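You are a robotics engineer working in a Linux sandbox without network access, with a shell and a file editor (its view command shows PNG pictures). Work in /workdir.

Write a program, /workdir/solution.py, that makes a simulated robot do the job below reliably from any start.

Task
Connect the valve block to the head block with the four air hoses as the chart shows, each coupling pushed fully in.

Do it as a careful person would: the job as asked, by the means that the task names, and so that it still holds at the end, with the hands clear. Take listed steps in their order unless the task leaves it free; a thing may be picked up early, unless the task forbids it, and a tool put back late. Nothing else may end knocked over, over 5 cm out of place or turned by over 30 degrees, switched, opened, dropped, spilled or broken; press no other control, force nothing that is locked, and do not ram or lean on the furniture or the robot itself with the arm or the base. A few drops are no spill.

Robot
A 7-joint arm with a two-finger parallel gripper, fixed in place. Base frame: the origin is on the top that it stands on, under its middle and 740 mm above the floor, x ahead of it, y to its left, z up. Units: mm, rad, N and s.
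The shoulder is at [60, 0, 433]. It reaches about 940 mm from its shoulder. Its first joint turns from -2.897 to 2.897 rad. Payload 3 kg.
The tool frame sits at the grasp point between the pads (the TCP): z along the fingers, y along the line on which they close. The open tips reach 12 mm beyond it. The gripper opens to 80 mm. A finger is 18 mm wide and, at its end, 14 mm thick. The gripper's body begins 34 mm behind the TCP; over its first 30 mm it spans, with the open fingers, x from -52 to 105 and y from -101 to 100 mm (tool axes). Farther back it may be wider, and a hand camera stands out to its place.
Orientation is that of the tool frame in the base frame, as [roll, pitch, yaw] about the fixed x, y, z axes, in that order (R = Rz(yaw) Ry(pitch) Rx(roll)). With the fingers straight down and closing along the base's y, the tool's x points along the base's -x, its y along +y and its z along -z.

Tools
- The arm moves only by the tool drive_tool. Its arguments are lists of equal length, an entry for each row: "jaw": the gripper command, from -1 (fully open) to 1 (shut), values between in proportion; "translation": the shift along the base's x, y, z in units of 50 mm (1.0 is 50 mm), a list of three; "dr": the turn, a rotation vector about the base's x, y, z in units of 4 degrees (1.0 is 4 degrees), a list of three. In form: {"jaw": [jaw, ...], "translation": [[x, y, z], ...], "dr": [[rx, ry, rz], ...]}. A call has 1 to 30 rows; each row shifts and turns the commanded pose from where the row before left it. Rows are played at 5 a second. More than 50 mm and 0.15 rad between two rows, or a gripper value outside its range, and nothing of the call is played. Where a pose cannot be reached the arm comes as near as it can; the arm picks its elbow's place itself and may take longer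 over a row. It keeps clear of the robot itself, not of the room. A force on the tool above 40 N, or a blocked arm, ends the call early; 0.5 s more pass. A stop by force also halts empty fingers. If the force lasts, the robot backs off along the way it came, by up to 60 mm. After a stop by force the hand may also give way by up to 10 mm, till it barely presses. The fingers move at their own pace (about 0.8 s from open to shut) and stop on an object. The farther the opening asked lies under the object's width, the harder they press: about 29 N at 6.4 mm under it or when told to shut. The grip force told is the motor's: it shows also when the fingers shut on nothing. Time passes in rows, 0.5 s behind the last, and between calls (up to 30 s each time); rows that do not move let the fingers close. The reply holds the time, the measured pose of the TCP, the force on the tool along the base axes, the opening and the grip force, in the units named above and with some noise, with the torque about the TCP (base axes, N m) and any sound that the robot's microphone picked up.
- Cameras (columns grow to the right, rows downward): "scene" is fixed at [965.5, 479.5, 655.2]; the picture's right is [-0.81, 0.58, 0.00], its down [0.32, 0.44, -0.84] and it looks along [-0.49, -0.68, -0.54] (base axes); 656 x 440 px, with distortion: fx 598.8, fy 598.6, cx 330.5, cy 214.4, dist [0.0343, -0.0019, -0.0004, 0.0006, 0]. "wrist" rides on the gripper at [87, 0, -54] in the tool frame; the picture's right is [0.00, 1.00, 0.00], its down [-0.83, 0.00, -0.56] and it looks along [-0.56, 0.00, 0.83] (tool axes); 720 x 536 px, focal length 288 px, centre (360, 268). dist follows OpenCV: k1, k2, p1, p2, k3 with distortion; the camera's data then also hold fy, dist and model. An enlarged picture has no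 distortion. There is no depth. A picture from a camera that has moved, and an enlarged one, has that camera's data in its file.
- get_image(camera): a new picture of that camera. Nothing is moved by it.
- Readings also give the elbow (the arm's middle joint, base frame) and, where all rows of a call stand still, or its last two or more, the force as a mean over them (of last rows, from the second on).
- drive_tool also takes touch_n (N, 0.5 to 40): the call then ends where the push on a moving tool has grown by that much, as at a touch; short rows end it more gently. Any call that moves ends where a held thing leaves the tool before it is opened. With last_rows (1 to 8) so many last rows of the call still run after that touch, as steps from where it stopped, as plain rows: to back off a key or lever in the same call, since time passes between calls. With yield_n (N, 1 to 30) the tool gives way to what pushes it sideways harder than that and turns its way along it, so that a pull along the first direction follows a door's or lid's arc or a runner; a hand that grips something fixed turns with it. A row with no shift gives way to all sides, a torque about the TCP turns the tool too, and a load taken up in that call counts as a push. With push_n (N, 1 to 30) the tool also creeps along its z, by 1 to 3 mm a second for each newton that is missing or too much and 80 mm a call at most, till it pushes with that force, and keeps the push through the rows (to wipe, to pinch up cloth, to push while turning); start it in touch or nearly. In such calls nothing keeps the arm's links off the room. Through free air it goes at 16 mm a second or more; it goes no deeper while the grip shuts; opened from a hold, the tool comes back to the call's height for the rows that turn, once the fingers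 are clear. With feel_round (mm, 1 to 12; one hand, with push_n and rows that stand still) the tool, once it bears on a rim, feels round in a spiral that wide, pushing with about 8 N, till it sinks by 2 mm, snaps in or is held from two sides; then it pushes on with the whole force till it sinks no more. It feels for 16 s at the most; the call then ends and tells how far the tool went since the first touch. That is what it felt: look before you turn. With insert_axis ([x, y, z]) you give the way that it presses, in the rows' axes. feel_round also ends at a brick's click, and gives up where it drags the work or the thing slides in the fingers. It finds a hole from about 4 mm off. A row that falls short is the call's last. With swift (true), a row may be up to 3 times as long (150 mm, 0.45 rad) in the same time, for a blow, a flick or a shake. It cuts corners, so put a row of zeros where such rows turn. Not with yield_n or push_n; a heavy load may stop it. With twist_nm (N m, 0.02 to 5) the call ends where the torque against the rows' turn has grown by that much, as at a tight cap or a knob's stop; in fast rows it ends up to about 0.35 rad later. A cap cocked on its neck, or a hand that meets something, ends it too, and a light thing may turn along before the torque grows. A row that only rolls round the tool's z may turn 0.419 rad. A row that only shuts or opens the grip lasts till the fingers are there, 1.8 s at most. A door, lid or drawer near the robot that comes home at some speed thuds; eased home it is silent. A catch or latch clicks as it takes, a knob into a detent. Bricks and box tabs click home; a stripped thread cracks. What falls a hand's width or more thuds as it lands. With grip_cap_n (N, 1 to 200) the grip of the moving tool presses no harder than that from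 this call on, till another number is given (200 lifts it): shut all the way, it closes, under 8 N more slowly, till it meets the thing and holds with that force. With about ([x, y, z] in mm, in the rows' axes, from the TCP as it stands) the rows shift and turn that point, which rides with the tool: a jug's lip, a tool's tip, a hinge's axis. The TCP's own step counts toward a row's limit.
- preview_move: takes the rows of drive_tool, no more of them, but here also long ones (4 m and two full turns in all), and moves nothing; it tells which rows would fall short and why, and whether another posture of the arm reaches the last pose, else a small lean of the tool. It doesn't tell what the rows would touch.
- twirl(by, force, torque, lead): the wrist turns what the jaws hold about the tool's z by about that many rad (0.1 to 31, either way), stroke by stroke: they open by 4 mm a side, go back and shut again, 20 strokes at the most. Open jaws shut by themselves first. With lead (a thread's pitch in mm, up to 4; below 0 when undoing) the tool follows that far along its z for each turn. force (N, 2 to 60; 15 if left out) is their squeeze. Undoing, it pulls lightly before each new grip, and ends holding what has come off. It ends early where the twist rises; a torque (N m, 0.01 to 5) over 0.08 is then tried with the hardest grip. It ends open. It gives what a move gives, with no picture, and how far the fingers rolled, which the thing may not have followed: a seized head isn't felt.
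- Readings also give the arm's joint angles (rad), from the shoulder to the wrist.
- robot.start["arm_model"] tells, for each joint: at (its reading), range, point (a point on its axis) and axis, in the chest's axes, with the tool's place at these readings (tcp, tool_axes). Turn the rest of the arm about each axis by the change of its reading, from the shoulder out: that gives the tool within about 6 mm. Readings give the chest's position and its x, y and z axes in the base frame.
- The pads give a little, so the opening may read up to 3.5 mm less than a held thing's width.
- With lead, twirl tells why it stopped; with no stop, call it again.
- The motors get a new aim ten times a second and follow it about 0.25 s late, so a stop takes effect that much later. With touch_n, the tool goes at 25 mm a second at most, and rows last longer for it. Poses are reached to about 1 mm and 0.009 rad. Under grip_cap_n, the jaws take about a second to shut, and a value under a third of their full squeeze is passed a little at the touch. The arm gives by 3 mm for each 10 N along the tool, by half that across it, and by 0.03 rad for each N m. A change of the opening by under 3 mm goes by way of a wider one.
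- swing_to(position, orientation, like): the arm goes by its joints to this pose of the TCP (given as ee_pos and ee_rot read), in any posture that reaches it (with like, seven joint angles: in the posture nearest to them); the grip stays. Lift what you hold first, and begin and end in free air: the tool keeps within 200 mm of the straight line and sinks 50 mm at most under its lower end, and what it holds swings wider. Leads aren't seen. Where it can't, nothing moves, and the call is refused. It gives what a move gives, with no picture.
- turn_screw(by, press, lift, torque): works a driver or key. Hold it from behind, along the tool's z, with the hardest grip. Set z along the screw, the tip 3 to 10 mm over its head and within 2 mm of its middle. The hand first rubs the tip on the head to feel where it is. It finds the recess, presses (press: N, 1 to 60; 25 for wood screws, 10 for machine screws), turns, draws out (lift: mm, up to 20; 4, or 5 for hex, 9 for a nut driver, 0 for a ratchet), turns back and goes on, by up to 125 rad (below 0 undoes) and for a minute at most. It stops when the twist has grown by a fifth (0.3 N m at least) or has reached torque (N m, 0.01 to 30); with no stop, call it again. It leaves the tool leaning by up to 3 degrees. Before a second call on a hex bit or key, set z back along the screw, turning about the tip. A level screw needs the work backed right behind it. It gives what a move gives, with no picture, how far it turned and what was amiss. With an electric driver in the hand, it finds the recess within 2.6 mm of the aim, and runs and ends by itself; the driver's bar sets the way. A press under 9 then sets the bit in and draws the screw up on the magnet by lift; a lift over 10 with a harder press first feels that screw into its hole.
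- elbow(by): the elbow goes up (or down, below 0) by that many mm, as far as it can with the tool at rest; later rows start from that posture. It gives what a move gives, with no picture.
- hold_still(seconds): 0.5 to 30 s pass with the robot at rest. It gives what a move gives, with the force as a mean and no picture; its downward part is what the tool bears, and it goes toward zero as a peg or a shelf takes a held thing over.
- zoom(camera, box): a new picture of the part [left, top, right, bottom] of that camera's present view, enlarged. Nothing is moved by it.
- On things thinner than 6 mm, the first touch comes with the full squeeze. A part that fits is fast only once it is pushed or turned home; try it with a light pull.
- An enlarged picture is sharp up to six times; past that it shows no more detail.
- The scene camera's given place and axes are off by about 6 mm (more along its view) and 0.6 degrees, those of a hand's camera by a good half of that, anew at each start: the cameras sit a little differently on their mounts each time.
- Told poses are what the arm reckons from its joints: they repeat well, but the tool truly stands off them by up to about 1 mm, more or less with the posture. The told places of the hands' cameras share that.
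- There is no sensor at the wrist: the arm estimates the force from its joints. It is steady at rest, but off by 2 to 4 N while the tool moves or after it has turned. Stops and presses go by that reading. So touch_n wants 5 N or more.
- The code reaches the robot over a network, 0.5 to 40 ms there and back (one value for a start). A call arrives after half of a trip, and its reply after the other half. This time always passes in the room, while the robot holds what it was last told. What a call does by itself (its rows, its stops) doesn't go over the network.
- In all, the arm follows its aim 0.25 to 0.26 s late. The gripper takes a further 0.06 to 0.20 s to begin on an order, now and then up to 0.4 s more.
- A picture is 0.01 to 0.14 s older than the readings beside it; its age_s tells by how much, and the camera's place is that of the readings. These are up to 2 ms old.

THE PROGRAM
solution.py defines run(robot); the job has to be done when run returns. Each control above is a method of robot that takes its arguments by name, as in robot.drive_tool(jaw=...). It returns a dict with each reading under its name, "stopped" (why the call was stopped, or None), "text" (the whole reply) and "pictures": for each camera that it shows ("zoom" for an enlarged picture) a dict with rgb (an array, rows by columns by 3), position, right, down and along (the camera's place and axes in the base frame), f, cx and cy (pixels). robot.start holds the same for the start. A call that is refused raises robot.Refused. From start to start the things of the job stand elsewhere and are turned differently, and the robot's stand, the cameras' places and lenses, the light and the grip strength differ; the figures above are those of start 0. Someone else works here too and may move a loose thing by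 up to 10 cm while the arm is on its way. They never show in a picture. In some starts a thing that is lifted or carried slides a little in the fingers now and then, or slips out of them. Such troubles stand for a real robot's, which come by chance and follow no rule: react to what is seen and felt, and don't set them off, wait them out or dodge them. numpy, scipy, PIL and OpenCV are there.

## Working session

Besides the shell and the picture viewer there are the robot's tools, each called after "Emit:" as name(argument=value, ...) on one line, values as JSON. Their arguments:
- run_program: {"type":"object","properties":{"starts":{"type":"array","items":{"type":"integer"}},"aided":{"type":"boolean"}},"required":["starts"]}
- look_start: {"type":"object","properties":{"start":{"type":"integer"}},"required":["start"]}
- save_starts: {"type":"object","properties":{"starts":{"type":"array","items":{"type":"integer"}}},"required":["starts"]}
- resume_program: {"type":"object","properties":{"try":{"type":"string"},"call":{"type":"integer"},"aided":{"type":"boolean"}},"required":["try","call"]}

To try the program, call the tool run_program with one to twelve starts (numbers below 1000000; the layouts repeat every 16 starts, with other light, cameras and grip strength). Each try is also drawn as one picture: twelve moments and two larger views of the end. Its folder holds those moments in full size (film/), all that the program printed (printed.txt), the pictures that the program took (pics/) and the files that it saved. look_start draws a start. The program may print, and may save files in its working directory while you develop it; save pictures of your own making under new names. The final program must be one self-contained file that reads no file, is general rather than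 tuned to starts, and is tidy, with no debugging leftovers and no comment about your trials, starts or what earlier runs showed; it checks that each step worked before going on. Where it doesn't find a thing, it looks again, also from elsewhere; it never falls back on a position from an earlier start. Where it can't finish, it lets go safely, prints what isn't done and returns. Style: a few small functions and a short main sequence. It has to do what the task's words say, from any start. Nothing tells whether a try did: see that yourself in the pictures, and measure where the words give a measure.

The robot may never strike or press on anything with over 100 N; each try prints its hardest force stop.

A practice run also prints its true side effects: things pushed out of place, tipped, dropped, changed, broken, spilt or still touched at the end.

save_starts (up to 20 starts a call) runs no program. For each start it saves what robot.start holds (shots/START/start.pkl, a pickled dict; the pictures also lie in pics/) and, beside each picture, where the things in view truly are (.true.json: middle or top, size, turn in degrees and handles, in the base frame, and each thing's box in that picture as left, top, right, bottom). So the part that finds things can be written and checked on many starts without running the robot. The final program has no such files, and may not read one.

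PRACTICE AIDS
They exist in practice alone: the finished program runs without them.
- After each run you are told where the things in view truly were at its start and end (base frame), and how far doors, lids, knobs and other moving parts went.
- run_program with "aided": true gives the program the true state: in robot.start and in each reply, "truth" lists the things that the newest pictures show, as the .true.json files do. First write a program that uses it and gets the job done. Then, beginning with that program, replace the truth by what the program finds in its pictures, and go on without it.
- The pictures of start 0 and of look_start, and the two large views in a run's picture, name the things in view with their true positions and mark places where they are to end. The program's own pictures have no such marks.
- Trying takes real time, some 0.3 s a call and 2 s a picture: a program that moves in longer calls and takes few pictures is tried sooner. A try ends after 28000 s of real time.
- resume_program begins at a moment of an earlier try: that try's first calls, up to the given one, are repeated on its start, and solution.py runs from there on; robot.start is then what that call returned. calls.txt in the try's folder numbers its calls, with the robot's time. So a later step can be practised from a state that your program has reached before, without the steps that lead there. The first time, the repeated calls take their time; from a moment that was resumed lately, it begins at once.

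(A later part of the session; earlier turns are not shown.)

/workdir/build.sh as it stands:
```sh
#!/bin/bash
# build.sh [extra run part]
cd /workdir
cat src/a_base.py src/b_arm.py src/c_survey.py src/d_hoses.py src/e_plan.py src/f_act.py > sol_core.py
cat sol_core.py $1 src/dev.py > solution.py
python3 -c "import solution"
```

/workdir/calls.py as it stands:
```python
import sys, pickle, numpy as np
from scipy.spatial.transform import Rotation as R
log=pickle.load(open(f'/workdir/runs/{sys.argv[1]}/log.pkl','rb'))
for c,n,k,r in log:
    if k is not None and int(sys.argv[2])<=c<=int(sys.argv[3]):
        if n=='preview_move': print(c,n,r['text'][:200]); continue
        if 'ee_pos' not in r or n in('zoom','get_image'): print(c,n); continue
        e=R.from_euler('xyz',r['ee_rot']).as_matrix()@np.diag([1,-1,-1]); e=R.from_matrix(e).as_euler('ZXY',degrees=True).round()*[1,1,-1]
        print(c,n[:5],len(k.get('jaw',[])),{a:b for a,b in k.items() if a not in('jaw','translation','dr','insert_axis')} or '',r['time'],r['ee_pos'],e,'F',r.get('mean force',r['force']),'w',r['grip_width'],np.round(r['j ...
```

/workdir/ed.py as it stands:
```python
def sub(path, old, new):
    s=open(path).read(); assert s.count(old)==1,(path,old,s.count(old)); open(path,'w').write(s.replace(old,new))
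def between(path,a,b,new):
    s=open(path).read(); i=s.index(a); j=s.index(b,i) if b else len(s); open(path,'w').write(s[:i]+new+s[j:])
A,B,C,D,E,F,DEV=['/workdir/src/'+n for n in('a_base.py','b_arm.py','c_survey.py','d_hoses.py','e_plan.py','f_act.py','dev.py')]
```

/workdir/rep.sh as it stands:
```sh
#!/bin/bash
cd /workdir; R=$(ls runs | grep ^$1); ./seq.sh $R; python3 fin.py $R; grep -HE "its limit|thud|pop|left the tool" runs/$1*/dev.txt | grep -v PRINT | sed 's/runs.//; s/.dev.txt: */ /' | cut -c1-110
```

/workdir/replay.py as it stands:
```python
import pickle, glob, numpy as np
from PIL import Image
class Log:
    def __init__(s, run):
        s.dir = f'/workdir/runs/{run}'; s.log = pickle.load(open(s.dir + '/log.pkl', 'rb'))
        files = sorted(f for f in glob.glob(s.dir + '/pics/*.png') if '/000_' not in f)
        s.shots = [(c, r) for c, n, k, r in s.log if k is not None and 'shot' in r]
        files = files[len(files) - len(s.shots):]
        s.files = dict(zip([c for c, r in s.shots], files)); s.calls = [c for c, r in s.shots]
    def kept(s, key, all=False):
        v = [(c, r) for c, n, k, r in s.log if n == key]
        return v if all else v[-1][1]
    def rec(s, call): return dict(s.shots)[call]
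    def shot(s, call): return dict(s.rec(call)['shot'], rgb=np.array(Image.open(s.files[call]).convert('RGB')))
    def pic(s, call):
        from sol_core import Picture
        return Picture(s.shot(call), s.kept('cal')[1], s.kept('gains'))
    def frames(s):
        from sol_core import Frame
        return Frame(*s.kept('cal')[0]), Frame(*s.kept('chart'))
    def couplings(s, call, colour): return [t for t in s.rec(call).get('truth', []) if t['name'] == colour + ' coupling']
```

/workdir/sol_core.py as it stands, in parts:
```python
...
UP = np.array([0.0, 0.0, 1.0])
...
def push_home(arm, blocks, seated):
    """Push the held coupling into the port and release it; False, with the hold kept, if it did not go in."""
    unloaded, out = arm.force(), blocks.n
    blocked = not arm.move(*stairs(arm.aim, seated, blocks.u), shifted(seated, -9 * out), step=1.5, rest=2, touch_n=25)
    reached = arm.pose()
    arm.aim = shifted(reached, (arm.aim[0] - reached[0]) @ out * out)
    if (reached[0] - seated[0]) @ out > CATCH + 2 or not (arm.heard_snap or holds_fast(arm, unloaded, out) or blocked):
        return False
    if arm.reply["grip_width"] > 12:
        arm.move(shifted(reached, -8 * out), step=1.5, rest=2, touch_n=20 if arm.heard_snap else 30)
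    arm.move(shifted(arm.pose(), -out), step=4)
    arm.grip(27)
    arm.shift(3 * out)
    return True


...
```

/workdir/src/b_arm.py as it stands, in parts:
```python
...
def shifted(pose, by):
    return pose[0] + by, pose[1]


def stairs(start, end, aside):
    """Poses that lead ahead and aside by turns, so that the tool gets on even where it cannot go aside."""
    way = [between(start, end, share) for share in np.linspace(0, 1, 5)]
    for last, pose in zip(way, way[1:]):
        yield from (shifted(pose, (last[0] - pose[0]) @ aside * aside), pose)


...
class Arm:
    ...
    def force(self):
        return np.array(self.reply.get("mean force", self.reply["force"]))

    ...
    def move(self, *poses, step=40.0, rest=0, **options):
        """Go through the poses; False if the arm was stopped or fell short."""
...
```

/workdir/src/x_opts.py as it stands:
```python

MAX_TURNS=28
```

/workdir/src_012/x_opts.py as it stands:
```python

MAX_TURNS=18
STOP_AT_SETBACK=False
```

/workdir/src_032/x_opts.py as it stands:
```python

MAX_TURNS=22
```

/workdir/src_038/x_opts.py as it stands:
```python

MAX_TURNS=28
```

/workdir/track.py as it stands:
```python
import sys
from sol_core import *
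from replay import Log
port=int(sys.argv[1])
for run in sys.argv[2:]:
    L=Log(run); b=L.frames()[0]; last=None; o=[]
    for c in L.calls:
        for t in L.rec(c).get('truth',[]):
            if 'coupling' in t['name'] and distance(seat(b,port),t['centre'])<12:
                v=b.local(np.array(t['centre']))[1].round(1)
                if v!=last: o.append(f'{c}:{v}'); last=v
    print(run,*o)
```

Emit:
run_program(starts=[109,125,189,173,61,77,100,101], aided=true)

```text
start 109: the program ran to its end; ended at 670 s after 458 calls; force stops 0; side effects: none; picture: runs/041_start109/film.png
truly, at the start (base frame, mm): red hose middle [490.0, -168.0, 4.0]; red coupling middle [758.0, -160.0, 8.0], turned 94.0 degrees; red coupling middle [223.0, -146.0, 8.0], turned 80.0 degrees; blue hose middle [355.0, -258.0, 4.0]; blue coupling middle [589.0, -265.0, 8.0], turned 88.0 degrees; blue coupling middle [121.0, -249.0, 8.0], turned 88.0 degrees; yellow hose middle [495.0, -18.0, 4.0]; yellow coupling middle [743.0, -30.0, 8.0], turned 87.0 degrees; yellow coupling middle [246.0, -6.0, 8.0], turned 87.0 degrees; green hose middle [304.0, -197.0, 4.0]; green coupling middle [517.0, -218.0, 8.0], turned 84.0 degrees; green coupling middle [91.0, -173.0, 8.0], turned 85.0 degrees; hose chart middle [423.0, -418.0, 133.0], turned -179.0 degrees
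truly, at the end (base frame, mm): red hose middle [404.0, 62.0, 13.0]; red coupling middle [572.0, -53.0, 26.0], turned 1.0 degrees; red coupling middle [236.0, -53.0, 26.0], turned 180.0 degrees; blue hose middle [426.0, 65.0, 17.0]; blue coupling middle [524.0, -53.0, 25.0], turned 1.0 degrees; blue coupling middle [332.0, -53.0, 26.0], turned -180.0 degrees; yellow hose middle [335.0, 58.0, 12.0]; yellow coupling middle [476.0, -53.0, 26.0], turned 0.0 degrees; yellow coupling middle [188.0, -53.0, 26.0], turned 179.0 degrees; green hose middle [359.0, 58.0, 18.0]; green coupling middle [428.0, -53.0, 26.0], turned 0.0 degrees; green coupling middle [284.0, -53.0, 26.0], turned -180.0 degrees; hose chart middle [423.0, -418.0, 133.0], turned -179.0 degrees
[458] All four hoses are connected.

start 125: the program ran to its end; ended at 665 s after 451 calls; force stops 0; side effects: none; picture: runs/041_start125/film.png
truly, at the start (base frame, mm): red hose middle [490.0, -168.0, 4.0]; red coupling middle [758.0, -160.0, 8.0], turned 94.0 degrees; red coupling middle [223.0, -146.0, 8.0], turned 80.0 degrees; blue hose middle [355.0, -258.0, 4.0]; blue coupling middle [589.0, -265.0, 8.0], turned 88.0 degrees; yellow hose middle [495.0, -18.0, 4.0]; yellow coupling middle [743.0, -30.0, 8.0], turned 87.0 degrees; yellow coupling middle [246.0, -6.0, 8.0], turned 87.0 degrees; green hose middle [304.0, -197.0, 4.0]; green coupling middle [517.0, -218.0, 8.0], turned 84.0 degrees
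truly, at the end (base frame, mm): red hose middle [404.0, 62.0, 13.0]; red coupling middle [572.0, -53.0, 26.0], turned 1.0 degrees; red coupling middle [236.0, -53.0, 26.0], turned 180.0 degrees; blue hose middle [426.0, 65.0, 17.0]; blue coupling middle [524.0, -53.0, 26.0], turned 0.0 degrees; blue coupling middle [332.0, -53.0, 26.0], turned -180.0 degrees; yellow hose middle [335.0, 59.0, 12.0]; yellow coupling middle [476.0, -53.0, 26.0], turned 0.0 degrees; green hose middle [358.0, 58.0, 18.0]; green coupling middle [428.0, -53.0, 26.0], turned 0.0 degrees; green coupling middle [284.0, -53.0, 26.0], turned -180.0 degrees; hose chart middle [423.0, -418.0, 133.0], turned -179.0 degrees
[451] All four hoses are connected.

start 189: the program ran to its end; ended at 683 s after 478 calls; force stops 0; side effects: none; picture: runs/041_start189/film.png
truly, at the start (base frame, mm): red hose middle [490.0, -168.0, 4.0]; red coupling middle [758.0, -160.0, 8.0], turned 94.0 degrees; red coupling middle [223.0, -146.0, 8.0], turned 80.0 degrees; blue hose middle [355.0, -258.0, 4.0]; blue coupling middle [589.0, -265.0, 8.0], turned 88.0 degrees; yellow hose middle [495.0, -18.0, 4.0]; yellow coupling middle [743.0, -30.0, 8.0], turned 87.0 degrees; yellow coupling middle [246.0, -6.0, 8.0], turned 87.0 degrees; green hose middle [304.0, -197.0, 4.0]; green coupling middle [517.0, -218.0, 8.0], turned 84.0 degrees; green coupling middle [91.0, -173.0, 8.0], turned 85.0 degrees; hose chart middle [423.0, -418.0, 133.0], turned -179.0 degrees
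truly, at the end (base frame, mm): red hose middle [405.0, 62.0, 13.0]; red coupling middle [572.0, -53.0, 26.0], turned 1.0 degrees; red coupling middle [236.0, -53.0, 26.0], turned 180.0 degrees; blue hose middle [425.0, 65.0, 18.0]; blue coupling middle [524.0, -53.0, 26.0], turned 0.0 degrees; blue coupling middle [332.0, -53.0, 26.0], turned -180.0 degrees; yellow hose middle [335.0, 59.0, 12.0]; yellow coupling middle [476.0, -53.0, 26.0], turned 0.0 degrees; yellow coupling middle [188.0, -52.0, 26.0], turned 179.0 degrees; green hose middle [358.0, 58.0, 18.0]; green coupling middle [428.0, -53.0, 26.0], turned 0.0 degrees; green coupling middle [284.0, -53.0, 26.0], turned -180.0 degrees; hose chart middle [423.0, -418.0, 133.0], turned -179.0 degrees
[384] Trying again: stopped in row 10: the held thing left the tool; the commanded pose is now the measured one
[478] All four hoses are connected.

start 173: the program ran to its end; ended at 638 s after 440 calls; force stops 2, the hardest at 40 N; side effects: none; picture: runs/041_start173/film.png
truly, at the start (base frame, mm): red hose middle [490.0, -168.0, 4.0]; red coupling middle [758.0, -160.0, 8.0], turned 94.0 degrees; red coupling middle [223.0, -146.0, 8.0], turned 80.0 degrees; blue hose middle [355.0, -258.0, 4.0]; blue coupling middle [589.0, -265.0, 8.0], turned 88.0 degrees; blue coupling middle [121.0, -249.0, 8.0], turned 88.0 degrees; yellow hose middle [495.0, -18.0, 4.0]; yellow coupling middle [743.0, -30.0, 8.0], turned 87.0 degrees; yellow coupling middle [246.0, -6.0, 8.0], turned 87.0 degrees; green hose middle [304.0, -197.0, 4.0]; green coupling middle [517.0, -218.0, 8.0], turned 84.0 degrees; green coupling middle [91.0, -173.0, 8.0], turned 85.0 degrees; hose chart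 middle [423.0, -418.0, 133.0], turned -179.0 degrees; pack of hose clips middle [-15.0, -500.0, 20.0], turned 174.0 degrees
truly, at the end (base frame, mm): red hose middle [404.0, 62.0, 13.0]; red coupling middle [572.0, -53.0, 26.0], turned 1.0 degrees; red coupling middle [236.0, -53.0, 26.0], turned 179.0 degrees; blue hose middle [426.0, 65.0, 17.0]; blue coupling middle [524.0, -53.0, 26.0], turned 0.0 degrees; blue coupling middle [332.0, -53.0, 26.0], turned -180.0 degrees; yellow hose middle [335.0, 59.0, 13.0]; yellow coupling middle [476.0, -53.0, 26.0], turned 0.0 degrees; yellow coupling middle [188.0, -52.0, 26.0], turned 179.0 degrees; green hose middle [358.0, 58.0, 18.0]; green coupling middle [428.0, -53.0, 26.0], turned 0.0 degrees; green coupling middle [284.0, -53.0, 26.0], turned -180.0 degrees; hose chart middle [423.0, -418.0, 133.0], turned -179.0 degrees
[440] All four hoses are connected.

start 61: the program ran to its end; ended at 716 s after 497 calls; force stops 1, the hardest at 40 N; side effects: none; picture: runs/041_start61/film.png
truly, at the start (base frame, mm): red hose middle [490.0, -168.0, 4.0]; red coupling middle [758.0, -160.0, 8.0], turned 94.0 degrees; red coupling middle [223.0, -146.0, 8.0], turned 80.0 degrees; blue hose middle [355.0, -258.0, 4.0]; blue coupling middle [589.0, -265.0, 8.0], turned 88.0 degrees; yellow hose middle [495.0, -18.0, 4.0]; yellow coupling middle [743.0, -30.0, 8.0], turned 87.0 degrees; yellow coupling middle [246.0, -6.0, 8.0], turned 87.0 degrees; green hose middle [304.0, -197.0, 4.0]; green coupling middle [517.0, -218.0, 8.0], turned 84.0 degrees
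truly, at the end (base frame, mm): red hose middle [405.0, 62.0, 13.0]; red coupling middle [572.0, -53.0, 26.0], turned 1.0 degrees; red coupling middle [236.0, -53.0, 26.0], turned 179.0 degrees; blue hose middle [426.0, 65.0, 17.0]; blue coupling middle [524.0, -53.0, 26.0], turned 0.0 degrees; blue coupling middle [332.0, -53.0, 26.0], turned -180.0 degrees; yellow hose middle [334.0, 59.0, 12.0]; yellow coupling middle [476.0, -53.0, 26.0], turned 0.0 degrees; green hose middle [358.0, 58.0, 18.0]; green coupling middle [428.0, -53.0, 26.0], turned 1.0 degrees; green coupling middle [284.0, -53.0, 26.0], turned -180.0 degrees; hose chart middle [423.0, -418.0, 133.0], turned -179.0 degrees
[212] Trying again: stopped in row 1: the held thing left the tool; the commanded pose is now the measured one
[497] All four hoses are connected.

start 77: the program ran to its end; ended at 663 s after 454 calls; force stops 0; side effects: none; picture: runs/041_start77/film.png
truly, at the start (base frame, mm): red hose middle [490.0, -168.0, 4.0]; red coupling middle [758.0, -160.0, 8.0], turned 94.0 degrees; red coupling middle [223.0, -146.0, 8.0], turned 80.0 degrees; blue hose middle [355.0, -258.0, 4.0]; blue coupling middle [589.0, -265.0, 8.0], turned 88.0 degrees; blue coupling middle [121.0, -249.0, 8.0], turned 88.0 degrees; yellow hose middle [495.0, -18.0, 4.0]; yellow coupling middle [743.0, -30.0, 8.0], turned 87.0 degrees; yellow coupling middle [246.0, -6.0, 8.0], turned 87.0 degrees; green hose middle [304.0, -197.0, 4.0]; green coupling middle [517.0, -218.0, 8.0], turned 84.0 degrees; green coupling middle [91.0, -173.0, 8.0], turned 85.0 degrees
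truly, at the end (base frame, mm): red hose middle [404.0, 62.0, 13.0]; red coupling middle [572.0, -53.0, 26.0], turned 1.0 degrees; red coupling middle [236.0, -53.0, 26.0], turned 180.0 degrees; blue hose middle [426.0, 65.0, 18.0]; blue coupling middle [524.0, -53.0, 26.0], turned 0.0 degrees; blue coupling middle [332.0, -53.0, 26.0], turned -180.0 degrees; yellow hose middle [334.0, 59.0, 13.0]; yellow coupling middle [476.0, -53.0, 26.0], turned 0.0 degrees; yellow coupling middle [188.0, -52.0, 26.0], turned 179.0 degrees; green hose middle [358.0, 58.0, 18.0]; green coupling middle [428.0, -53.0, 26.0], turned 0.0 degrees; green coupling middle [284.0, -53.0, 26.0], turned -180.0 degrees; hose chart middle [423.0, -418.0, 133.0], turned -179.0 degrees
[454] All four hoses are connected.

start 100: the program ran to its end; ended at 655 s after 420 calls; force stops 0; side effects: none; picture: runs/041_start100/film.png
truly, at the start (base frame, mm): red hose middle [510.0, -130.0, 4.0]; red coupling middle [779.0, -115.0, 8.0], turned 93.0 degrees; red coupling middle [241.0, -142.0, 8.0], turned 93.0 degrees; blue hose middle [589.0, -189.0, 4.0]; blue coupling middle [821.0, -162.0, 8.0], turned 96.0 degrees; blue coupling middle [356.0, -214.0, 8.0], turned 96.0 degrees; yellow hose middle [562.0, -86.0, 4.0]; yellow coupling middle [810.0, -78.0, 8.0], turned 92.0 degrees; green hose middle [459.0, -139.0, 16.0]; green coupling middle [638.0, -39.0, 56.0], turned 130.0 degrees; green coupling middle [255.0, -182.0, 8.0], turned 91.0 degrees; hose chart middle [479.0, -392.0, 133.0], turned 174.0 degrees
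truly, at the end (base frame, mm): red hose middle [505.0, 111.0, 17.0]; red coupling middle [672.0, -3.0, 26.0], turned 0.0 degrees; red coupling middle [336.0, -3.0, 26.0], turned -180.0 degrees; blue hose middle [525.0, 115.0, 20.0]; blue coupling middle [624.0, -3.0, 26.0], turned 0.0 degrees; blue coupling middle [432.0, -3.0, 26.0], turned -180.0 degrees; yellow hose middle [440.0, 108.0, 14.0]; yellow coupling middle [576.0, -3.0, 26.0], turned 0.0 degrees; yellow coupling middle [288.0, -3.0, 26.0], turned -180.0 degrees; green hose middle [452.0, 107.0, 13.0]; green coupling middle [528.0, -3.0, 26.0], turned 0.0 degrees; green coupling middle [384.0, -3.0, 26.0], turned 180.0 degrees; hose chart middle [479.0, -392.0, 133.0], turned 174.0 degrees
[195] Trying again: the hand met something on its way down
[420] All four hoses are connected.

start 101: the program ran to its end; ended at 590 s after 394 calls; force stops 0; side effects: none; picture: runs/041_start101/film.png
truly, at the start (base frame, mm): red hose middle [604.0, -78.0, 4.0]; red coupling middle [872.0, -63.0, 8.0], turned 93.0 degrees; red coupling middle [335.0, -91.0, 8.0], turned 93.0 degrees; blue hose middle [536.0, -174.0, 4.0]; blue coupling middle [769.0, -193.0, 8.0], turned 85.0 degrees; blue coupling middle [303.0, -153.0, 8.0], turned 85.0 degrees; yellow hose middle [454.0, 100.0, 4.0]; yellow coupling middle [699.0, 60.0, 8.0], turned 85.0 degrees; yellow coupling middle [219.0, 176.0, 8.0], turned 63.0 degrees; green hose middle [414.0, -134.0, 4.0]; green coupling middle [628.0, -142.0, 8.0], turned 87.0 degrees; green coupling middle [200.0, -122.0, 8.0], turned 87.0 degrees; hose chart middle [410.0, -316.0, 133.0], turned 180.0 degrees; pack of hose clips middle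 [85.0, -400.0, 20.0], turned 174.0 degrees
truly, at the end (base frame, mm): red hose middle [510.0, 160.0, 12.0]; red coupling middle [672.0, 47.0, 26.0], turned 0.0 degrees; red coupling middle [336.0, 47.0, 26.0], turned 180.0 degrees; blue hose middle [524.0, 165.0, 18.0]; blue coupling middle [624.0, 47.0, 26.0], turned 0.0 degrees; blue coupling middle [432.0, 47.0, 26.0], turned -180.0 degrees; yellow hose middle [434.0, 159.0, 11.0]; yellow coupling middle [576.0, 47.0, 26.0], turned 0.0 degrees; yellow coupling middle [288.0, 47.0, 26.0], turned 180.0 degrees; green hose middle [456.0, 158.0, 16.0]; green coupling middle [528.0, 47.0, 26.0], turned 0.0 degrees; green coupling middle [384.0, 47.0, 26.0], turned -179.0 degrees; hose chart middle [410.0, -316.0, 133.0], turned 180.0 degrees
[394] All four hoses are connected.
```

```bash
cd /workdir; ./rep.sh 041; python3 track.py 7 $(ls runs | grep ^041); grep -h "gap_at: y7" runs/041*/dev.txt | tr '\n' ' '; python3 push.py $(ls runs | grep ^041) | grep " p7 "; for s in 173 61 109 77; do python3 calls.py 041_start$s 90 100 | grep -v -E "preview|get_im" | cut -c1-130 | head -8; echo; done
```

```text
041_start100: g3 g5 Cy@120 y7 <y2s@195 its way down> y2s r6 r0s b4 b1 All four hoses are connected.
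041_start101: y7 y2 r6 r0 g5 g3 Cb@291 b4 b1 All four hoses are connected.
041_start109: y7 y2 Cr@156 r6 r0 Cg@271 g5 g3 b4 b1 All four hoses are connected.
041_start125: y7 y2 Cr@154 r6 r0 Cg@262 g5 g3 b4 b1 All four hoses are connected.
041_start173: y7 y2 Cr@152 r6 r0 Cg@255 g5 g3 b4 b1 All four hoses are connected.
041_start189: y7 y2 Cr@160 r6 r0 Cg@268 g5 g3 <b4@384 the measured one> b4 b1 All four hoses are connected.
041_start61: F@105 y7 y2 Cr@174 <r6@212 the measured one> r6 r0 Cg@310 g5 g3 b4 b1 All four hoses are connected.
041_start77: y7 y2 Cr@158 r6 r0 Cg@267 g5 g3 b4 b1 All four hoses are connected.
041_start100 r33.4 b33.5 y33.6 g33.7 b33.8 g33.9 r34.0 y34.1
041_start101 r34.9 b34.8 y34.6 g34.5 b34.3 g34.1 r34.0 y33.9
041_start109 r34.9 b34.6 y34.4 g34.2 b33.7 g33.5 r33.3 y33.0
041_start125 r32.2 b32.2 y32.3 g32.3 b32.3 g32.3 r32.4 y32.4
041_start173 r34.9 b35.0 y35.1 g35.2 b35.3 g35.4 r35.4 y36.5
041_start189 r33.7 b33.6 y33.4 g33.3 b33.0 g32.9 r32.8 y33.7
041_start61 r32.9 b33.0 y33.0 g33.1 b33.3 g33.4 r33.5 y34.6
041_start77 r33.2 b33.1 y33.1 g33.0 b32.9 g32.8 r32.8 y33.7
041_start173 [92 drive_tool] heard: snap; stopped in row 21: the force on the tool passed its limit at 40 N (t
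041_start173 [93 drive_tool] stopped in row 4: the force on the tool passed its limit at 40 N (the readings ar
041_start189 [384 drive_tool] stopped in row 10: the held thing left the tool
041_start61 [95 drive_tool] stopped in row 16: the force on the tool passed its limit at 40 N (the readings ar
041_start61 [212 drive_tool] stopped in row 1: the held thing left the tool
041_start100 172:34.1
041_start101 77:33.9
041_start109 99:33.0
041_start125 100:32.4
041_start173 101:36.5
041_start189 103:33.7
041_start61 105:35.6 122:34.6
041_start77 103:33.7
[172] gap_at: y7 0.75 [77] gap_at: y7 0.75 [99] gap_at: y7 0.75 [100] gap_at: y7 0.5 [101] gap_at: y7 0.75 [103] gap_at: y7 0.75 [105] gap_at: y7 2.5 FAILED [122] gap_at: y7 1.0 [103] gap_at: y7 1.0 start100 163 p7 snap T | 0.0 F1 | -0.1 F0 | 0.0 F5  => 34.1
start101 68 p7 snap T | 0.0 F5 | -0.1 F2 | -0.1 F6  => 33.9
start109 90 p7 snap   | 0.0 F22 | -0.1 F20 | 0.0 F5  => 33.0
start125 91 p7 snap T | 0.0 F-3 | -0.2 F-0 | -0.2 F3  => 32.4
start173 92 p7 snap T | 0.0 F-1 | 0.1 F-1 | 0.0 F-2  => 36.5
start189 94 p7 snap T | 0.0 F2 | -0.6 F3 | -0.4 F6  => 33.7
start61 95 p7 ---- T | 0.0 F1 | 0.3 F-7 | -3.3 F23 | -3.5 F7  => 35.6
start61 113 p7 snap T | 0.0 F-2 | -0.4 F1 | -0.1 F-0  => 34.6
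start77 91 p7 ---- T | 0.0 F-3 | 0.0 F-4 | 0.0 F-3 | 0.0 F-3 | -3.8 F-4 | -3.6 F2  => 33.7
90 drive 2  75.7 [200.9, -24.9, 39.0] [-90. -41.  -5.] F [1.4, -0.1, 0.5] w 14.7 
91 drive 2  76.6 [200.9, -24.9, 38.9] [-90. -41.  -5.] F [1.3, -0.1, 0.5] w 14.7 
92 drive 24 {'touch_n': 25} 83.0 [195.7, -39.3, 34.8] [-89. -40.  -1.] F [-1.7, -1.2, -2.6] w 14.7 
93 drive 8 {'touch_n': 20} 84.2 [195.6, -39.2, 35.0] [-89. -40.  -1.] F [0.6, -1.4, -6.8] w 14.7 
94 drive 1  84.9 [195.7, -39.3, 35.0] [-89. -40.  -1.] F [-1.7, -2.3, -6.7] w 14.7 
95 drive 1  86.3 [196.4, -39.9, 35.4] [-88. -40.  -1.] F [-0.21, 1.86, 1.02] w 26.7 
96 drive 1  87.0 [196.3, -39.8, 35.4] [-88. -40.  -1.] F [0.1, -0.1, -0.7] w 26.7 
97 drive 1  87.7 [196.3, -39.8, 35.4] [-88. -40.  -1.] F [0.11, 0.16, 0.37] w 26.7 

91 drive 5  77.6 [214.7, -23.2, 40.4] [-90. -42.  -6.] F [-2.6, 0.3, 2.1] w 14.5 
92 drive 4  79.0 [200.9, -24.0, 40.2] [-90. -42.  -6.] F [-0.9, 0.2, 0.7] w 14.5 
93 drive 2  79.9 [201.4, -23.4, 41.5] [-90. -42.  -6.] F [-1.6, -0.1, -0.6] w 14.5 
94 drive 2  80.8 [200.9, -24.4, 41.1] [-90. -42.  -6.] F [-0.8, -0.6, 2.5] w 14.5 
95 drive 25 {'touch_n': 25} 84.6 [198.1, -32.2, 36.4] [-90. -42.  -1.] F [-1.1, 0.6, 1.0] w 14.5 
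96 drive 4  85.9 [198.1, -31.9, 36.3] [-90. -42.  -0.] F [-2.36, -7.91, -0.34] w 14.5 
97 drive 9 {'touch_n': 30} 88.2 [197.8, -35.5, 36.6] [-89. -42.  -1.] F [-3.84, 22.46, -0.26] w 14.5 
98 drive 1  89.0 [197.7, -35.7, 36.4] [-90. -42.  -1.] F [-2.0, 6.4, 2.1] w 14.5 

90 drive 25 {'touch_n': 25} 84.3 [196.1, -38.8, 35.9] [-89. -41.  -1.] F [0.99, 22.84, -2.92] w 14.4 
91 drive 3 {'touch_n': 20} 85.5 [196.1, -38.9, 35.9] [-89. -41.  -1.] F [0.79, 21.12, -2.24] w 14.4 
92 drive 2  86.4 [196.1, -38.8, 35.7] [-90. -41.  -1.] F [-0.5, 5.7, -3.8] w 14.4 
93 drive 1  88.2 [196.1, -38.8, 35.6] [-90. -41.  -0.] F [-0.87, -0.28, 2.21] w 26.6 
94 drive 1  89.0 [197.2, -37.8, 36.6] [-91. -41.   0.] F [-1.3, -1.3, 0.9] w 26.6 
95 drive 1  89.7 [196.9, -37.8, 36.3] [-91. -41.   0.] F [-0.86, -1.53, 0.41] w 26.6 
96 drive 2 {'touch_n': 15} 93.1 [243.6, -37.6, 90.2] [-91. -41.   0.] F [-2.5, 0.0, -0.2] w 26.6 
97 drive 1  94.4 [243.6, -37.5, 90.1] [-91. -41.   0.] F [-2.44, -0.5, -0.09] w 80.2 

90 drive 2  75.9 [201.7, -23.4, 39.7] [-89. -41.  -6.] F [0.8, -0.6, -0.2] w 14.8 
91 drive 25 {'touch_n': 25} 80.8 [195.8, -39.5, 35.6] [-88. -41.  -1.] F [-1.0, -3.5, -3.9] w 14.8 
92 drive 4  82.1 [195.8, -39.5, 35.6] [-88. -41.  -1.] F [-1.07, -4.48, -3.71] w 14.8 
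93 drive 4  83.5 [195.8, -39.5, 35.6] [-89. -41.  -1.] F [-1.19, -3.93, -3.72] w 14.8 
94 drive 4  84.8 [195.8, -39.5, 35.6] [-89. -41.  -1.] F [-1.21, -3.85, -3.75] w 14.8 
95 drive 12 {'touch_n': 30} 87.2 [195.6, -43.3, 35.6] [-87. -41.  -1.] F [-3.4, -4.5, -1.4] w 14.8 
96 drive 1  88.0 [195.7, -43.1, 35.5] [-88. -41.  -1.] F [-3.6, 1.9, -5.2] w 14.8 
97 drive 1  89.9 [195.8, -43.1, 35.4] [-88. -41.  -1.] F [-0.24, -0.22, -0.68] w 26.6 
```

```bash
cd /workdir && python3 - <<'EOF'
from ed import *
sub(F,'''    unloaded, out = arm.force(), blocks.n
    blocked = not arm.move(*stairs(arm.aim, seated, blocks.u), shifted(seated, -9 * out), step=1.5, rest=2, touch_n=25)
''','''    unloaded, out, end = arm.force(), blocks.n, shifted(seated, (arm.aim[0] - seated[0]) * UP / 4)
    blocked = not arm.move(*stairs(arm.aim, end, blocks.u), shifted(end, -9 * out), step=1.5, rest=2, touch_n=25)
''')
EOF
./build.sh src/x_opts.py
```

```text
(no output)
```

Emit:
run_program(starts=[102,103,104,105,106,107,108,110,111,112,115,173], aided=true)

```text
start 102: the program ran to its end; ended at 650 s after 401 calls; force stops 0; side effects: none; picture: runs/042_start102/film.png
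truly, at the start (base frame, mm): red hose middle [485.0, -174.0, 4.0]; red coupling middle [754.0, -171.0, 8.0], turned 90.0 degrees; red coupling middle [216.0, -174.0, 8.0], turned 90.0 degrees; blue hose middle [431.0, -254.0, 6.0]; blue coupling middle [660.0, -303.0, 8.0], turned 77.0 degrees; blue coupling middle [200.0, -216.0, 8.0], turned 83.0 degrees; yellow hose middle [581.0, -275.0, 4.0]; yellow coupling middle [830.0, -270.0, 8.0], turned 90.0 degrees; yellow coupling middle [332.0, -282.0, 8.0], turned 91.0 degrees; green hose middle [511.0, -219.0, 4.0]; green coupling middle [725.0, -225.0, 8.0], turned 88.0 degrees; green coupling middle [297.0, -210.0, 8.0], turned 88.0 degrees
truly, at the end (base frame, mm): red hose middle [509.0, 61.0, 11.0]; red coupling middle [672.0, -53.0, 26.0], turned 0.0 degrees; red coupling middle [336.0, -53.0, 26.0], turned -180.0 degrees; blue hose middle [528.0, 65.0, 16.0]; blue coupling middle [624.0, -53.0, 26.0], turned 0.0 degrees; blue coupling middle [432.0, -53.0, 26.0], turned -180.0 degrees; yellow hose middle [430.0, 60.0, 21.0]; yellow coupling middle [576.0, -53.0, 26.0], turned 180.0 degrees; yellow coupling middle [288.0, -53.0, 26.0], turned 0.0 degrees; green hose middle [456.0, 58.0, 14.0]; green coupling middle [528.0, -53.0, 26.0], turned -1.0 degrees; green coupling middle [384.0, -53.0, 26.0], turned -179.0 degrees; hose chart middle [493.0, -418.0, 133.0], turned -179.0 degrees
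[401] All four hoses are connected.

start 103: the program ran to its end; ended at 656 s after 429 calls; force stops 0; side effects: none; picture: runs/042_start103/film.png
truly, at the start (base frame, mm): red hose middle [551.0, -154.0, 4.0]; red coupling middle [819.0, -178.0, 8.0], turned 87.0 degrees; red coupling middle [283.0, -129.0, 8.0], turned 90.0 degrees; blue hose middle [518.0, -223.0, 4.0]; blue coupling middle [750.0, -195.0, 8.0], turned 97.0 degrees; blue coupling middle [285.0, -250.0, 8.0], turned 97.0 degrees; yellow hose middle [534.0, 32.0, 4.0]; yellow coupling middle [781.0, 1.0, 8.0], turned 83.0 degrees; yellow coupling middle [287.0, 62.0, 8.0], turned 83.0 degrees; green hose middle [444.0, -149.0, 6.0]; green coupling middle [642.0, -77.0, 8.0], turned 117.0 degrees; green coupling middle [233.0, -170.0, 8.0], turned 88.0 degrees
truly, at the end (base frame, mm): red hose middle [506.0, 113.0, 16.0]; red coupling middle [672.0, -3.0, 26.0], turned 0.0 degrees; red coupling middle [336.0, -3.0, 26.0], turned -180.0 degrees; blue hose middle [526.0, 115.0, 20.0]; blue coupling middle [624.0, -3.0, 26.0], turned 0.0 degrees; blue coupling middle [432.0, -3.0, 26.0], turned -180.0 degrees; yellow hose middle [434.0, 109.0, 11.0]; yellow coupling middle [576.0, -3.0, 26.0], turned 0.0 degrees; yellow coupling middle [288.0, -3.0, 26.0], turned 180.0 degrees; green hose middle [458.0, 108.0, 14.0]; green coupling middle [528.0, -3.0, 26.0], turned -1.0 degrees; green coupling middle [384.0, -3.0, 26.0], turned -179.0 degrees; hose chart middle [525.0, -390.0, 133.0], turned -175.0 degrees
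[52] Trying again: stopped in row 2: the held thing left the tool; the commanded pose is now the measured one
[120] Trying again: stopped in row 2: the held thing left the tool; the commanded pose is now the measured one
[429] All four hoses are connected.

start 104: the program ran to its end; ended at 722 s after 432 calls; force stops 0; side effects: none; picture: runs/042_start104/film.png
truly, at the start (base frame, mm): red hose middle [567.0, -1.0, 4.0]; red coupling middle [817.0, -67.0, 8.0], turned 58.0 degrees; red coupling middle [306.0, -35.0, 8.0], turned 107.0 degrees; blue hose middle [582.0, -250.0, 7.0]; blue coupling middle [815.0, -235.0, 8.0], turned 91.0 degrees; blue coupling middle [348.0, -271.0, 8.0], turned 94.0 degrees; yellow hose middle [467.0, -151.0, 4.0]; yellow coupling middle [716.0, -150.0, 8.0], turned 90.0 degrees; yellow coupling middle [218.0, -153.0, 8.0], turned 90.0 degrees; green hose middle [602.0, -255.0, 4.0]; green coupling middle [814.0, -282.0, 8.0], turned 88.0 degrees; green coupling middle [394.0, -209.0, 8.0], turned 79.0 degrees
truly, at the end (base frame, mm): red hose middle [506.0, 60.0, 12.0]; red coupling middle [672.0, -53.0, 26.0], turned 0.0 degrees; red coupling middle [336.0, -53.0, 26.0], turned 180.0 degrees; blue hose middle [531.0, 65.0, 19.0]; blue coupling middle [624.0, -53.0, 26.0], turned -180.0 degrees; blue coupling middle [432.0, -53.0, 26.0], turned 0.0 degrees; yellow hose middle [439.0, 58.0, 13.0]; yellow coupling middle [576.0, -53.0, 26.0], turned 0.0 degrees; yellow coupling middle [288.0, -53.0, 26.0], turned 180.0 degrees; green hose middle [457.0, 58.0, 19.0]; green coupling middle [528.0, -53.0, 26.0], turned 0.0 degrees; green coupling middle [384.0, -53.0, 26.0], turned -180.0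 degrees; hose chart middle [519.0, -407.0, 133.0], turned -177.0 degrees
[295] Trying again: the hand met something on its way down
[432] All four hoses are connected.

start 105: the program ran to its end; ended at 719 s after 478 calls; force stops 0; side effects: none; picture: runs/042_start105/film.png
truly, at the start (base frame, mm): red hose middle [425.0, 188.0, 4.0]; red coupling middle [600.0, 393.0, 8.0], turned 139.0 degrees; red coupling middle [255.0, -19.0, 8.0], turned 144.0 degrees; blue hose middle [638.0, 177.0, 4.0]; blue coupling middle [825.0, 318.0, 8.0], turned 127.0 degrees; blue coupling middle [451.0, 37.0, 8.0], turned 127.0 degrees; yellow hose middle [382.0, 349.0, 4.0]; yellow coupling middle [557.0, 526.0, 8.0], turned 135.0 degrees; yellow coupling middle [208.0, 171.0, 8.0], turned 135.0 degrees; green hose middle [381.0, 100.0, 6.0]; green coupling middle [555.0, 222.0, 8.0], turned 130.0 degrees; green coupling middle [188.0, 11.0, 8.0], turned 110.0 degrees; pack of hose clips middle [378.0, -329.0, 20.0], turned -141.0 degrees; hose chart middle [642.0, 7.0, 133.0], turned -136.0 degrees; pack of ferrules middle [286.0, -392.0, 20.0], turned -152.0 degrees
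truly, at the end (base frame, mm): red hose middle [284.0, 368.0, 13.0]; red coupling middle [477.0, 402.0, 26.0], turned 45.0 degrees; red coupling middle [240.0, 165.0, 26.0], turned -135.0 degrees; blue hose middle [290.0, 381.0, 18.0]; blue coupling middle [443.0, 369.0, 26.0], turned 45.0 degrees; blue coupling middle [308.0, 233.0, 26.0], turned -135.0 degrees; yellow hose middle [230.0, 313.0, 12.0]; yellow coupling middle [409.0, 334.0, 26.0], turned 45.0 degrees; yellow coupling middle [206.0, 131.0, 26.0], turned -136.0 degrees; green hose middle [247.0, 329.0, 16.0]; green coupling middle [376.0, 301.0, 26.0], turned 44.0 degrees; green coupling middle [274.0, 199.0, 26.0], turned -135.0 degrees; hose chart middle [642.0, 7.0, 133.0], turned -136.0 degrees
[50] Trying again: the hand met something on its way down
[478] All four hoses are connected.

start 106: the program ran to its end; ended at 848 s after 535 calls; force stops 0; side effects: none; picture: runs/042_start106/film.png
truly, at the start (base frame, mm): red hose middle [476.0, -198.0, 4.0]; red coupling middle [745.0, -197.0, 8.0], turned 90.0 degrees; red coupling middle [207.0, -196.0, 8.0], turned 90.0 degrees; blue hose middle [485.0, -274.0, 4.0]; blue coupling middle [719.0, -282.0, 8.0], turned 88.0 degrees; blue coupling middle [252.0, -263.0, 8.0], turned 88.0 degrees; yellow hose middle [526.0, -153.0, 4.0]; yellow coupling middle [775.0, -147.0, 8.0], turned 91.0 degrees; yellow coupling middle [277.0, -159.0, 8.0], turned 91.0 degrees; green hose middle [468.0, -231.0, 4.0]; green coupling middle [682.0, -229.0, 8.0], turned 90.0 degrees; green coupling middle [254.0, -229.0, 8.0], turned 90.0 degrees; hose chart middle [408.0, -403.0, 133.0], turned -178.0 degrees
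truly, at the end (base frame, mm): red hose middle [509.0, 61.0, 12.0]; red coupling middle [672.0, -53.0, 26.0], turned 0.0 degrees; red coupling middle [336.0, -53.0, 26.0], turned -180.0 degrees; blue hose middle [530.0, 65.0, 21.0]; blue coupling middle [624.0, -53.0, 26.0], turned -180.0 degrees; blue coupling middle [432.0, -53.0, 26.0], turned 1.0 degrees; yellow hose middle [439.0, 58.0, 11.0]; yellow coupling middle [576.0, -53.0, 26.0], turned 0.0 degrees; yellow coupling middle [288.0, -53.0, 26.0], turned 180.0 degrees; green hose middle [457.0, 58.0, 16.0]; green coupling middle [528.0, -53.0, 26.0], turned 0.0 degrees; green coupling middle [384.0, -53.0, 26.0], turned -179.0 degrees; hose chart middle [408.0, -403.0, 133.0], turned -178.0 degrees
[54] Trying again: stopped in row 3: the held thing left the tool; the commanded pose is now the measured one
[208] Trying again: stopped in row 1: the held thing left the tool; the commanded pose is now the measured one
[280] Trying again: stopped in row 1: the held thing left the tool; the commanded pose is now the measured one
[535] All four hoses are connected.

start 107: the program ran to its end; ended at 621 s after 394 calls; force stops 0; side effects: none; picture: runs/042_start107/film.png
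truly, at the start (base frame, mm): red hose middle [564.0, -156.0, 4.0]; red coupling middle [833.0, -132.0, 8.0], turned 97.0 degrees; red coupling middle [296.0, -174.0, 8.0], turned 96.0 degrees; blue hose middle [439.0, -232.0, 5.0]; blue coupling middle [667.0, -283.0, 8.0], turned 75.0 degrees; blue coupling middle [210.0, -180.0, 8.0], turned 75.0 degrees; yellow hose middle [526.0, -38.0, 4.0]; yellow coupling middle [773.0, -64.0, 8.0], turned 84.0 degrees; yellow coupling middle [278.0, -12.0, 8.0], turned 84.0 degrees; green hose middle [586.0, -269.0, 4.0]; green coupling middle [794.0, -219.0, 8.0], turned 102.0 degrees; green coupling middle [377.0, -316.0, 8.0], turned 103.0 degrees; hose chart middle [520.0, -457.0, 133.0], turned 177.0 degrees
truly, at the end (base frame, mm): red hose middle [508.0, 62.0, 12.0]; red coupling middle [672.0, -53.0, 26.0], turned 0.0 degrees; red coupling middle [336.0, -53.0, 26.0], turned 180.0 degrees; blue hose middle [531.0, 65.0, 17.0]; blue coupling middle [624.0, -53.0, 26.0], turned 0.0 degrees; blue coupling middle [432.0, -53.0, 26.0], turned -179.0 degrees; yellow hose middle [434.0, 59.0, 12.0]; yellow coupling middle [576.0, -53.0, 26.0], turned 0.0 degrees; yellow coupling middle [288.0, -53.0, 26.0], turned 180.0 degrees; green hose middle [456.0, 58.0, 20.0]; green coupling middle [528.0, -53.0, 26.0], turned 0.0 degrees; green coupling middle [384.0, -53.0, 26.0], turned -180.0 degrees; hose chart middle [520.0, -457.0, 133.0], turned 177.0 degrees
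[394] All four hoses are connected.

start 108: the program ran to its end; ended at 671 s after 421 calls; force stops 0; side effects: none; picture: runs/042_start108/film.png
truly, at the start (base frame, mm): red hose middle [542.0, -138.0, 6.0]; red coupling middle [810.0, -145.0, 8.0], turned 86.0 degrees; red coupling middle [273.0, -135.0, 8.0], turned 87.0 degrees; blue hose middle [412.0, -210.0, 4.0]; blue coupling middle [646.0, -208.0, 8.0], turned 90.0 degrees; yellow hose middle [588.0, -136.0, 4.0]; yellow coupling middle [834.0, -180.0, 8.0], turned 83.0 degrees; yellow coupling middle [342.0, -104.0, 8.0], turned 88.0 degrees; green hose middle [501.0, -172.0, 4.0]; green coupling middle [714.0, -177.0, 8.0], turned 87.0 degrees; green coupling middle [287.0, -166.0, 8.0], turned 89.0 degrees
truly, at the end (base frame, mm): red hose middle [510.0, 109.0, 10.0]; red coupling middle [672.0, -3.0, 26.0], turned 0.0 degrees; red coupling middle [336.0, -3.0, 26.0], turned 180.0 degrees; blue hose middle [523.0, 115.0, 18.0]; blue coupling middle [624.0, -3.0, 26.0], turned 0.0 degrees; blue coupling middle [432.0, -3.0, 26.0], turned -180.0 degrees; yellow hose middle [436.0, 109.0, 13.0]; yellow coupling middle [576.0, -3.0, 26.0], turned 0.0 degrees; yellow coupling middle [288.0, -3.0, 26.0], turned 180.0 degrees; green hose middle [457.0, 108.0, 16.0]; green coupling middle [528.0, -3.0, 26.0], turned 0.0 degrees; green coupling middle [384.0, -3.0, 26.0], turned -179.0 degrees; hose chart middle [536.0, -365.0, 133.0], turned -172.0 degrees
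[421] All four hoses are connected.

start 110: the program ran to its end; ended at 769 s after 459 calls; force stops 0; side effects: none; picture: runs/042_start110/film.png
truly, at the start (base frame, mm): red hose middle [463.0, -137.0, 6.0]; red coupling middle [724.0, -192.0, 8.0], turned -110.0 degrees; red coupling middle [196.0, -128.0, 9.0], turned -87.0 degrees; blue hose middle [438.0, -285.0, 4.0]; blue coupling middle [672.0, -289.0, 8.0], turned 89.0 degrees; blue coupling middle [204.0, -279.0, 8.0], turned 89.0 degrees; yellow hose middle [555.0, -156.0, 4.0]; yellow coupling middle [803.0, -147.0, 8.0], turned 91.0 degrees; yellow coupling middle [308.0, -145.0, 8.0], turned 79.0 degrees; green hose middle [479.0, -230.0, 4.0]; green coupling middle [693.0, -223.0, 8.0], turned 91.0 degrees; green coupling middle [265.0, -232.0, 8.0], turned 91.0 degrees; hose chart middle [515.0, -438.0, 133.0], turned -174.0 degrees
truly, at the end (base frame, mm): red hose middle [495.0, 59.0, 14.0]; red coupling middle [672.0, -53.0, 26.0], turned -180.0 degrees; red coupling middle [336.0, -53.0, 26.0], turned 0.0 degrees; blue hose middle [523.0, 65.0, 19.0]; blue coupling middle [624.0, -53.0, 26.0], turned 0.0 degrees; blue coupling middle [432.0, -53.0, 26.0], turned -180.0 degrees; yellow hose middle [437.0, 59.0, 13.0]; yellow coupling middle [576.0, -53.0, 26.0], turned 0.0 degrees; yellow coupling middle [288.0, -53.0, 26.0], turned 180.0 degrees; green hose middle [456.0, 58.0, 16.0]; green coupling middle [528.0, -53.0, 26.0], turned 0.0 degrees; green coupling middle [384.0, -53.0, 26.0], turned -179.0 degrees; hose chart middle [515.0, -438.0, 133.0], turned -174.0 degrees
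[38] Trying again: there is no room to take the red hose
[57] Trying again: the hand met something on its way down
[72] Trying again: there is no room to take the red hose
[85] Trying again: there is no room to take the red hose
[459] All four hoses are connected.

start 111: the program ran to its end; ended at 735 s after 470 calls; force stops 0; side effects: none; picture: runs/042_start111/film.png
truly, at the start (base frame, mm): red hose middle [466.0, 175.0, 6.0]; red coupling middle [657.0, 363.0, 8.0], turned 130.0 degrees; red coupling middle [274.0, -10.0, 12.0], turned 137.0 degrees; blue hose middle [486.0, 75.0, 4.0]; blue coupling middle [646.0, 245.0, 8.0], turned 137.0 degrees; blue coupling middle [324.0, -94.0, 8.0], turned 137.0 degrees; yellow hose middle [376.0, 171.0, 4.0]; yellow coupling middle [566.0, 333.0, 8.0], turned 131.0 degrees; yellow coupling middle [188.0, 9.0, 8.0], turned 131.0 degrees; green hose middle [380.0, 71.0, 8.0]; green coupling middle [574.0, 142.0, 9.0], turned 88.0 degrees; green coupling middle [207.0, -52.0, 9.0], turned 120.0 degrees; hose chart middle [591.0, -21.0, 133.0], turned -138.0 degrees
truly, at the end (base frame, mm): red hose middle [281.0, 366.0, 11.0]; red coupling middle [477.0, 402.0, 26.0], turned 45.0 degrees; red coupling middle [240.0, 165.0, 26.0], turned -135.0 degrees; blue hose middle [291.0, 382.0, 16.0]; blue coupling middle [443.0, 368.0, 26.0], turned 45.0 degrees; blue coupling middle [307.0, 233.0, 26.0], turned -135.0 degrees; yellow hose middle [228.0, 313.0, 14.0]; yellow coupling middle [409.0, 334.0, 26.0], turned -135.0 degrees; yellow coupling middle [206.0, 131.0, 26.0], turned 45.0 degrees; green hose middle [258.0, 337.0, 18.0]; green coupling middle [376.0, 301.0, 26.0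], turned -135.0 degrees; green coupling middle [274.0, 199.0, 26.0], turned 45.0 degrees; hose chart middle [591.0, -21.0, 133.0], turned -138.0 degrees
[470] All four hoses are connected.

start 112: the program ran to its end; ended at 618 s after 397 calls; force stops 0; side effects: none; picture: runs/042_start112/film.png
truly, at the start (base frame, mm): red hose middle [467.0, -189.0, 4.0]; red coupling middle [736.0, -179.0, 8.0], turned 92.0 degrees; red coupling middle [199.0, -196.0, 8.0], turned 92.0 degrees; blue hose middle [540.0, -284.0, 4.0]; blue coupling middle [774.0, -296.0, 8.0], turned 87.0 degrees; blue coupling middle [307.0, -270.0, 8.0], turned 87.0 degrees; yellow hose middle [435.0, -147.0, 4.0]; yellow coupling middle [684.0, -139.0, 8.0], turned 92.0 degrees; green hose middle [418.0, -231.0, 4.0]; green coupling middle [632.0, -229.0, 8.0], turned 90.0 degrees; green coupling middle [204.0, -229.0, 8.0], turned 90.0 degrees
truly, at the end (base frame, mm): red hose middle [459.0, 60.0, 13.0]; red coupling middle [622.0, -53.0, 26.0], turned 0.0 degrees; red coupling middle [286.0, -53.0, 26.0], turned 180.0 degrees; blue hose middle [475.0, 65.0, 19.0]; blue coupling middle [574.0, -53.0, 26.0], turned 0.0 degrees; blue coupling middle [382.0, -53.0, 26.0], turned -180.0 degrees; yellow hose middle [390.0, 58.0, 11.0]; yellow coupling middle [526.0, -53.0, 26.0], turned 0.0 degrees; yellow coupling middle [238.0, -53.0, 26.0], turned 180.0 degrees; green hose middle [406.0, 58.0, 17.0]; green coupling middle [478.0, -53.0, 26.0], turned 0.0 degrees; green coupling middle [334.0, -53.0, 26.0], turned -179.0 degrees; hose chart middle [377.0, -429.0, 133.0], turned -174.0 degrees
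[95] Trying again: the fingers did not get hold
[397] All four hoses are connected.

start 115: the program ran to its end; ended at 683 s after 436 calls; force stops 0; side effects: none; picture: runs/042_start115/film.png
truly, at the start (base frame, mm): red hose middle [439.0, 426.0, 4.0]; red coupling middle [590.0, 647.0, 8.0], turned 150.0 degrees; red coupling middle [257.0, 230.0, 8.0], turned 132.0 degrees; blue hose middle [471.0, 328.0, 4.0]; blue coupling middle [619.0, 509.0, 8.0], turned 140.0 degrees; blue coupling middle [321.0, 149.0, 8.0], turned 140.0 degrees; yellow hose middle [328.0, 360.0, 4.0]; yellow coupling middle [525.0, 506.0, 8.0], turned 119.0 degrees; yellow coupling middle [175.0, 167.0, 8.0], turned 153.0 degrees; green hose middle [379.0, 273.0, 4.0]; green coupling middle [525.0, 429.0, 8.0], turned 136.0 degrees; hose chart middle [589.0, 230.0, 133.0], turned -134.0 degrees; pack of hose clips middle [308.0, -187.0, 20.0], turned -141.0 degrees
truly, at the end (base frame, mm): red hose middle [210.0, 508.0, 12.0]; red coupling middle [406.0, 544.0, 26.0], turned 46.0 degrees; red coupling middle [169.0, 306.0, 26.0], turned -135.0 degrees; blue hose middle [219.0, 522.0, 18.0]; blue coupling middle [373.0, 510.0, 26.0], turned 45.0 degrees; blue coupling middle [237.0, 374.0, 26.0], turned -135.0 degrees; yellow hose middle [154.0, 450.0, 14.0]; yellow coupling middle [338.0, 476.0, 26.0], turned -134.0 degrees; yellow coupling middle [135.0, 272.0, 26.0], turned 45.0 degrees; green hose middle [175.0, 469.0, 17.0]; green coupling middle [305.0, 442.0, 26.0], turned 45.0 degrees; green coupling middle [203.0, 340.0, 26.0], turned -135.0 degrees; hose chart middle [589.0, 230.0, 133.0], turned -134.0 degrees
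[436] All four hoses are connected.

start 173: the program ran to its end; ended at 777 s after 531 calls; force stops 2, the hardest at 40 N; side effects: none; picture: runs/042_start173/film.png
truly, at the start (base frame, mm): red hose middle [490.0, -168.0, 4.0]; red coupling middle [758.0, -160.0, 8.0], turned 94.0 degrees; red coupling middle [223.0, -146.0, 8.0], turned 80.0 degrees; blue hose middle [355.0, -258.0, 4.0]; blue coupling middle [589.0, -265.0, 8.0], turned 88.0 degrees; blue coupling middle [121.0, -249.0, 8.0], turned 88.0 degrees; yellow hose middle [495.0, -18.0, 4.0]; yellow coupling middle [743.0, -30.0, 8.0], turned 87.0 degrees; yellow coupling middle [246.0, -6.0, 8.0], turned 87.0 degrees; green hose middle [304.0, -197.0, 4.0]; green coupling middle [517.0, -218.0, 8.0], turned 84.0 degrees; green coupling middle [91.0, -173.0, 8.0], turned 85.0 degrees; hose chart middle [423.0, -418.0, 133.0], turned -179.0 degrees; pack of hose clips middle [-15.0, -500.0, 20.0], turned 174.0 degrees
truly, at the end (base frame, mm): red hose middle [405.0, 62.0, 13.0]; red coupling middle [572.0, -53.0, 26.0], turned 1.0 degrees; red coupling middle [236.0, -53.0, 26.0], turned 180.0 degrees; blue hose middle [426.0, 65.0, 17.0]; blue coupling middle [524.0, -53.0, 26.0], turned 0.0 degrees; blue coupling middle [332.0, -53.0, 26.0], turned -180.0 degrees; yellow hose middle [334.0, 58.0, 12.0]; yellow coupling middle [476.0, -53.0, 26.0], turned 0.0 degrees; yellow coupling middle [188.0, -53.0, 26.0], turned 179.0 degrees; green hose middle [358.0, 58.0, 18.0]; green coupling middle [428.0, -53.0, 26.0], turned 0.0 degrees; green coupling middle [284.0, -53.0, 26.0], turned -180.0 degrees; hose chart middle [423.0, -418.0, 133.0], turned -179.0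 degrees
[110] Trying again: the hand met something on its way down
[132] Trying again: the hand met something on its way down
[152] Trying again: the hand met something on its way down
[531] All four hoses are connected.
```

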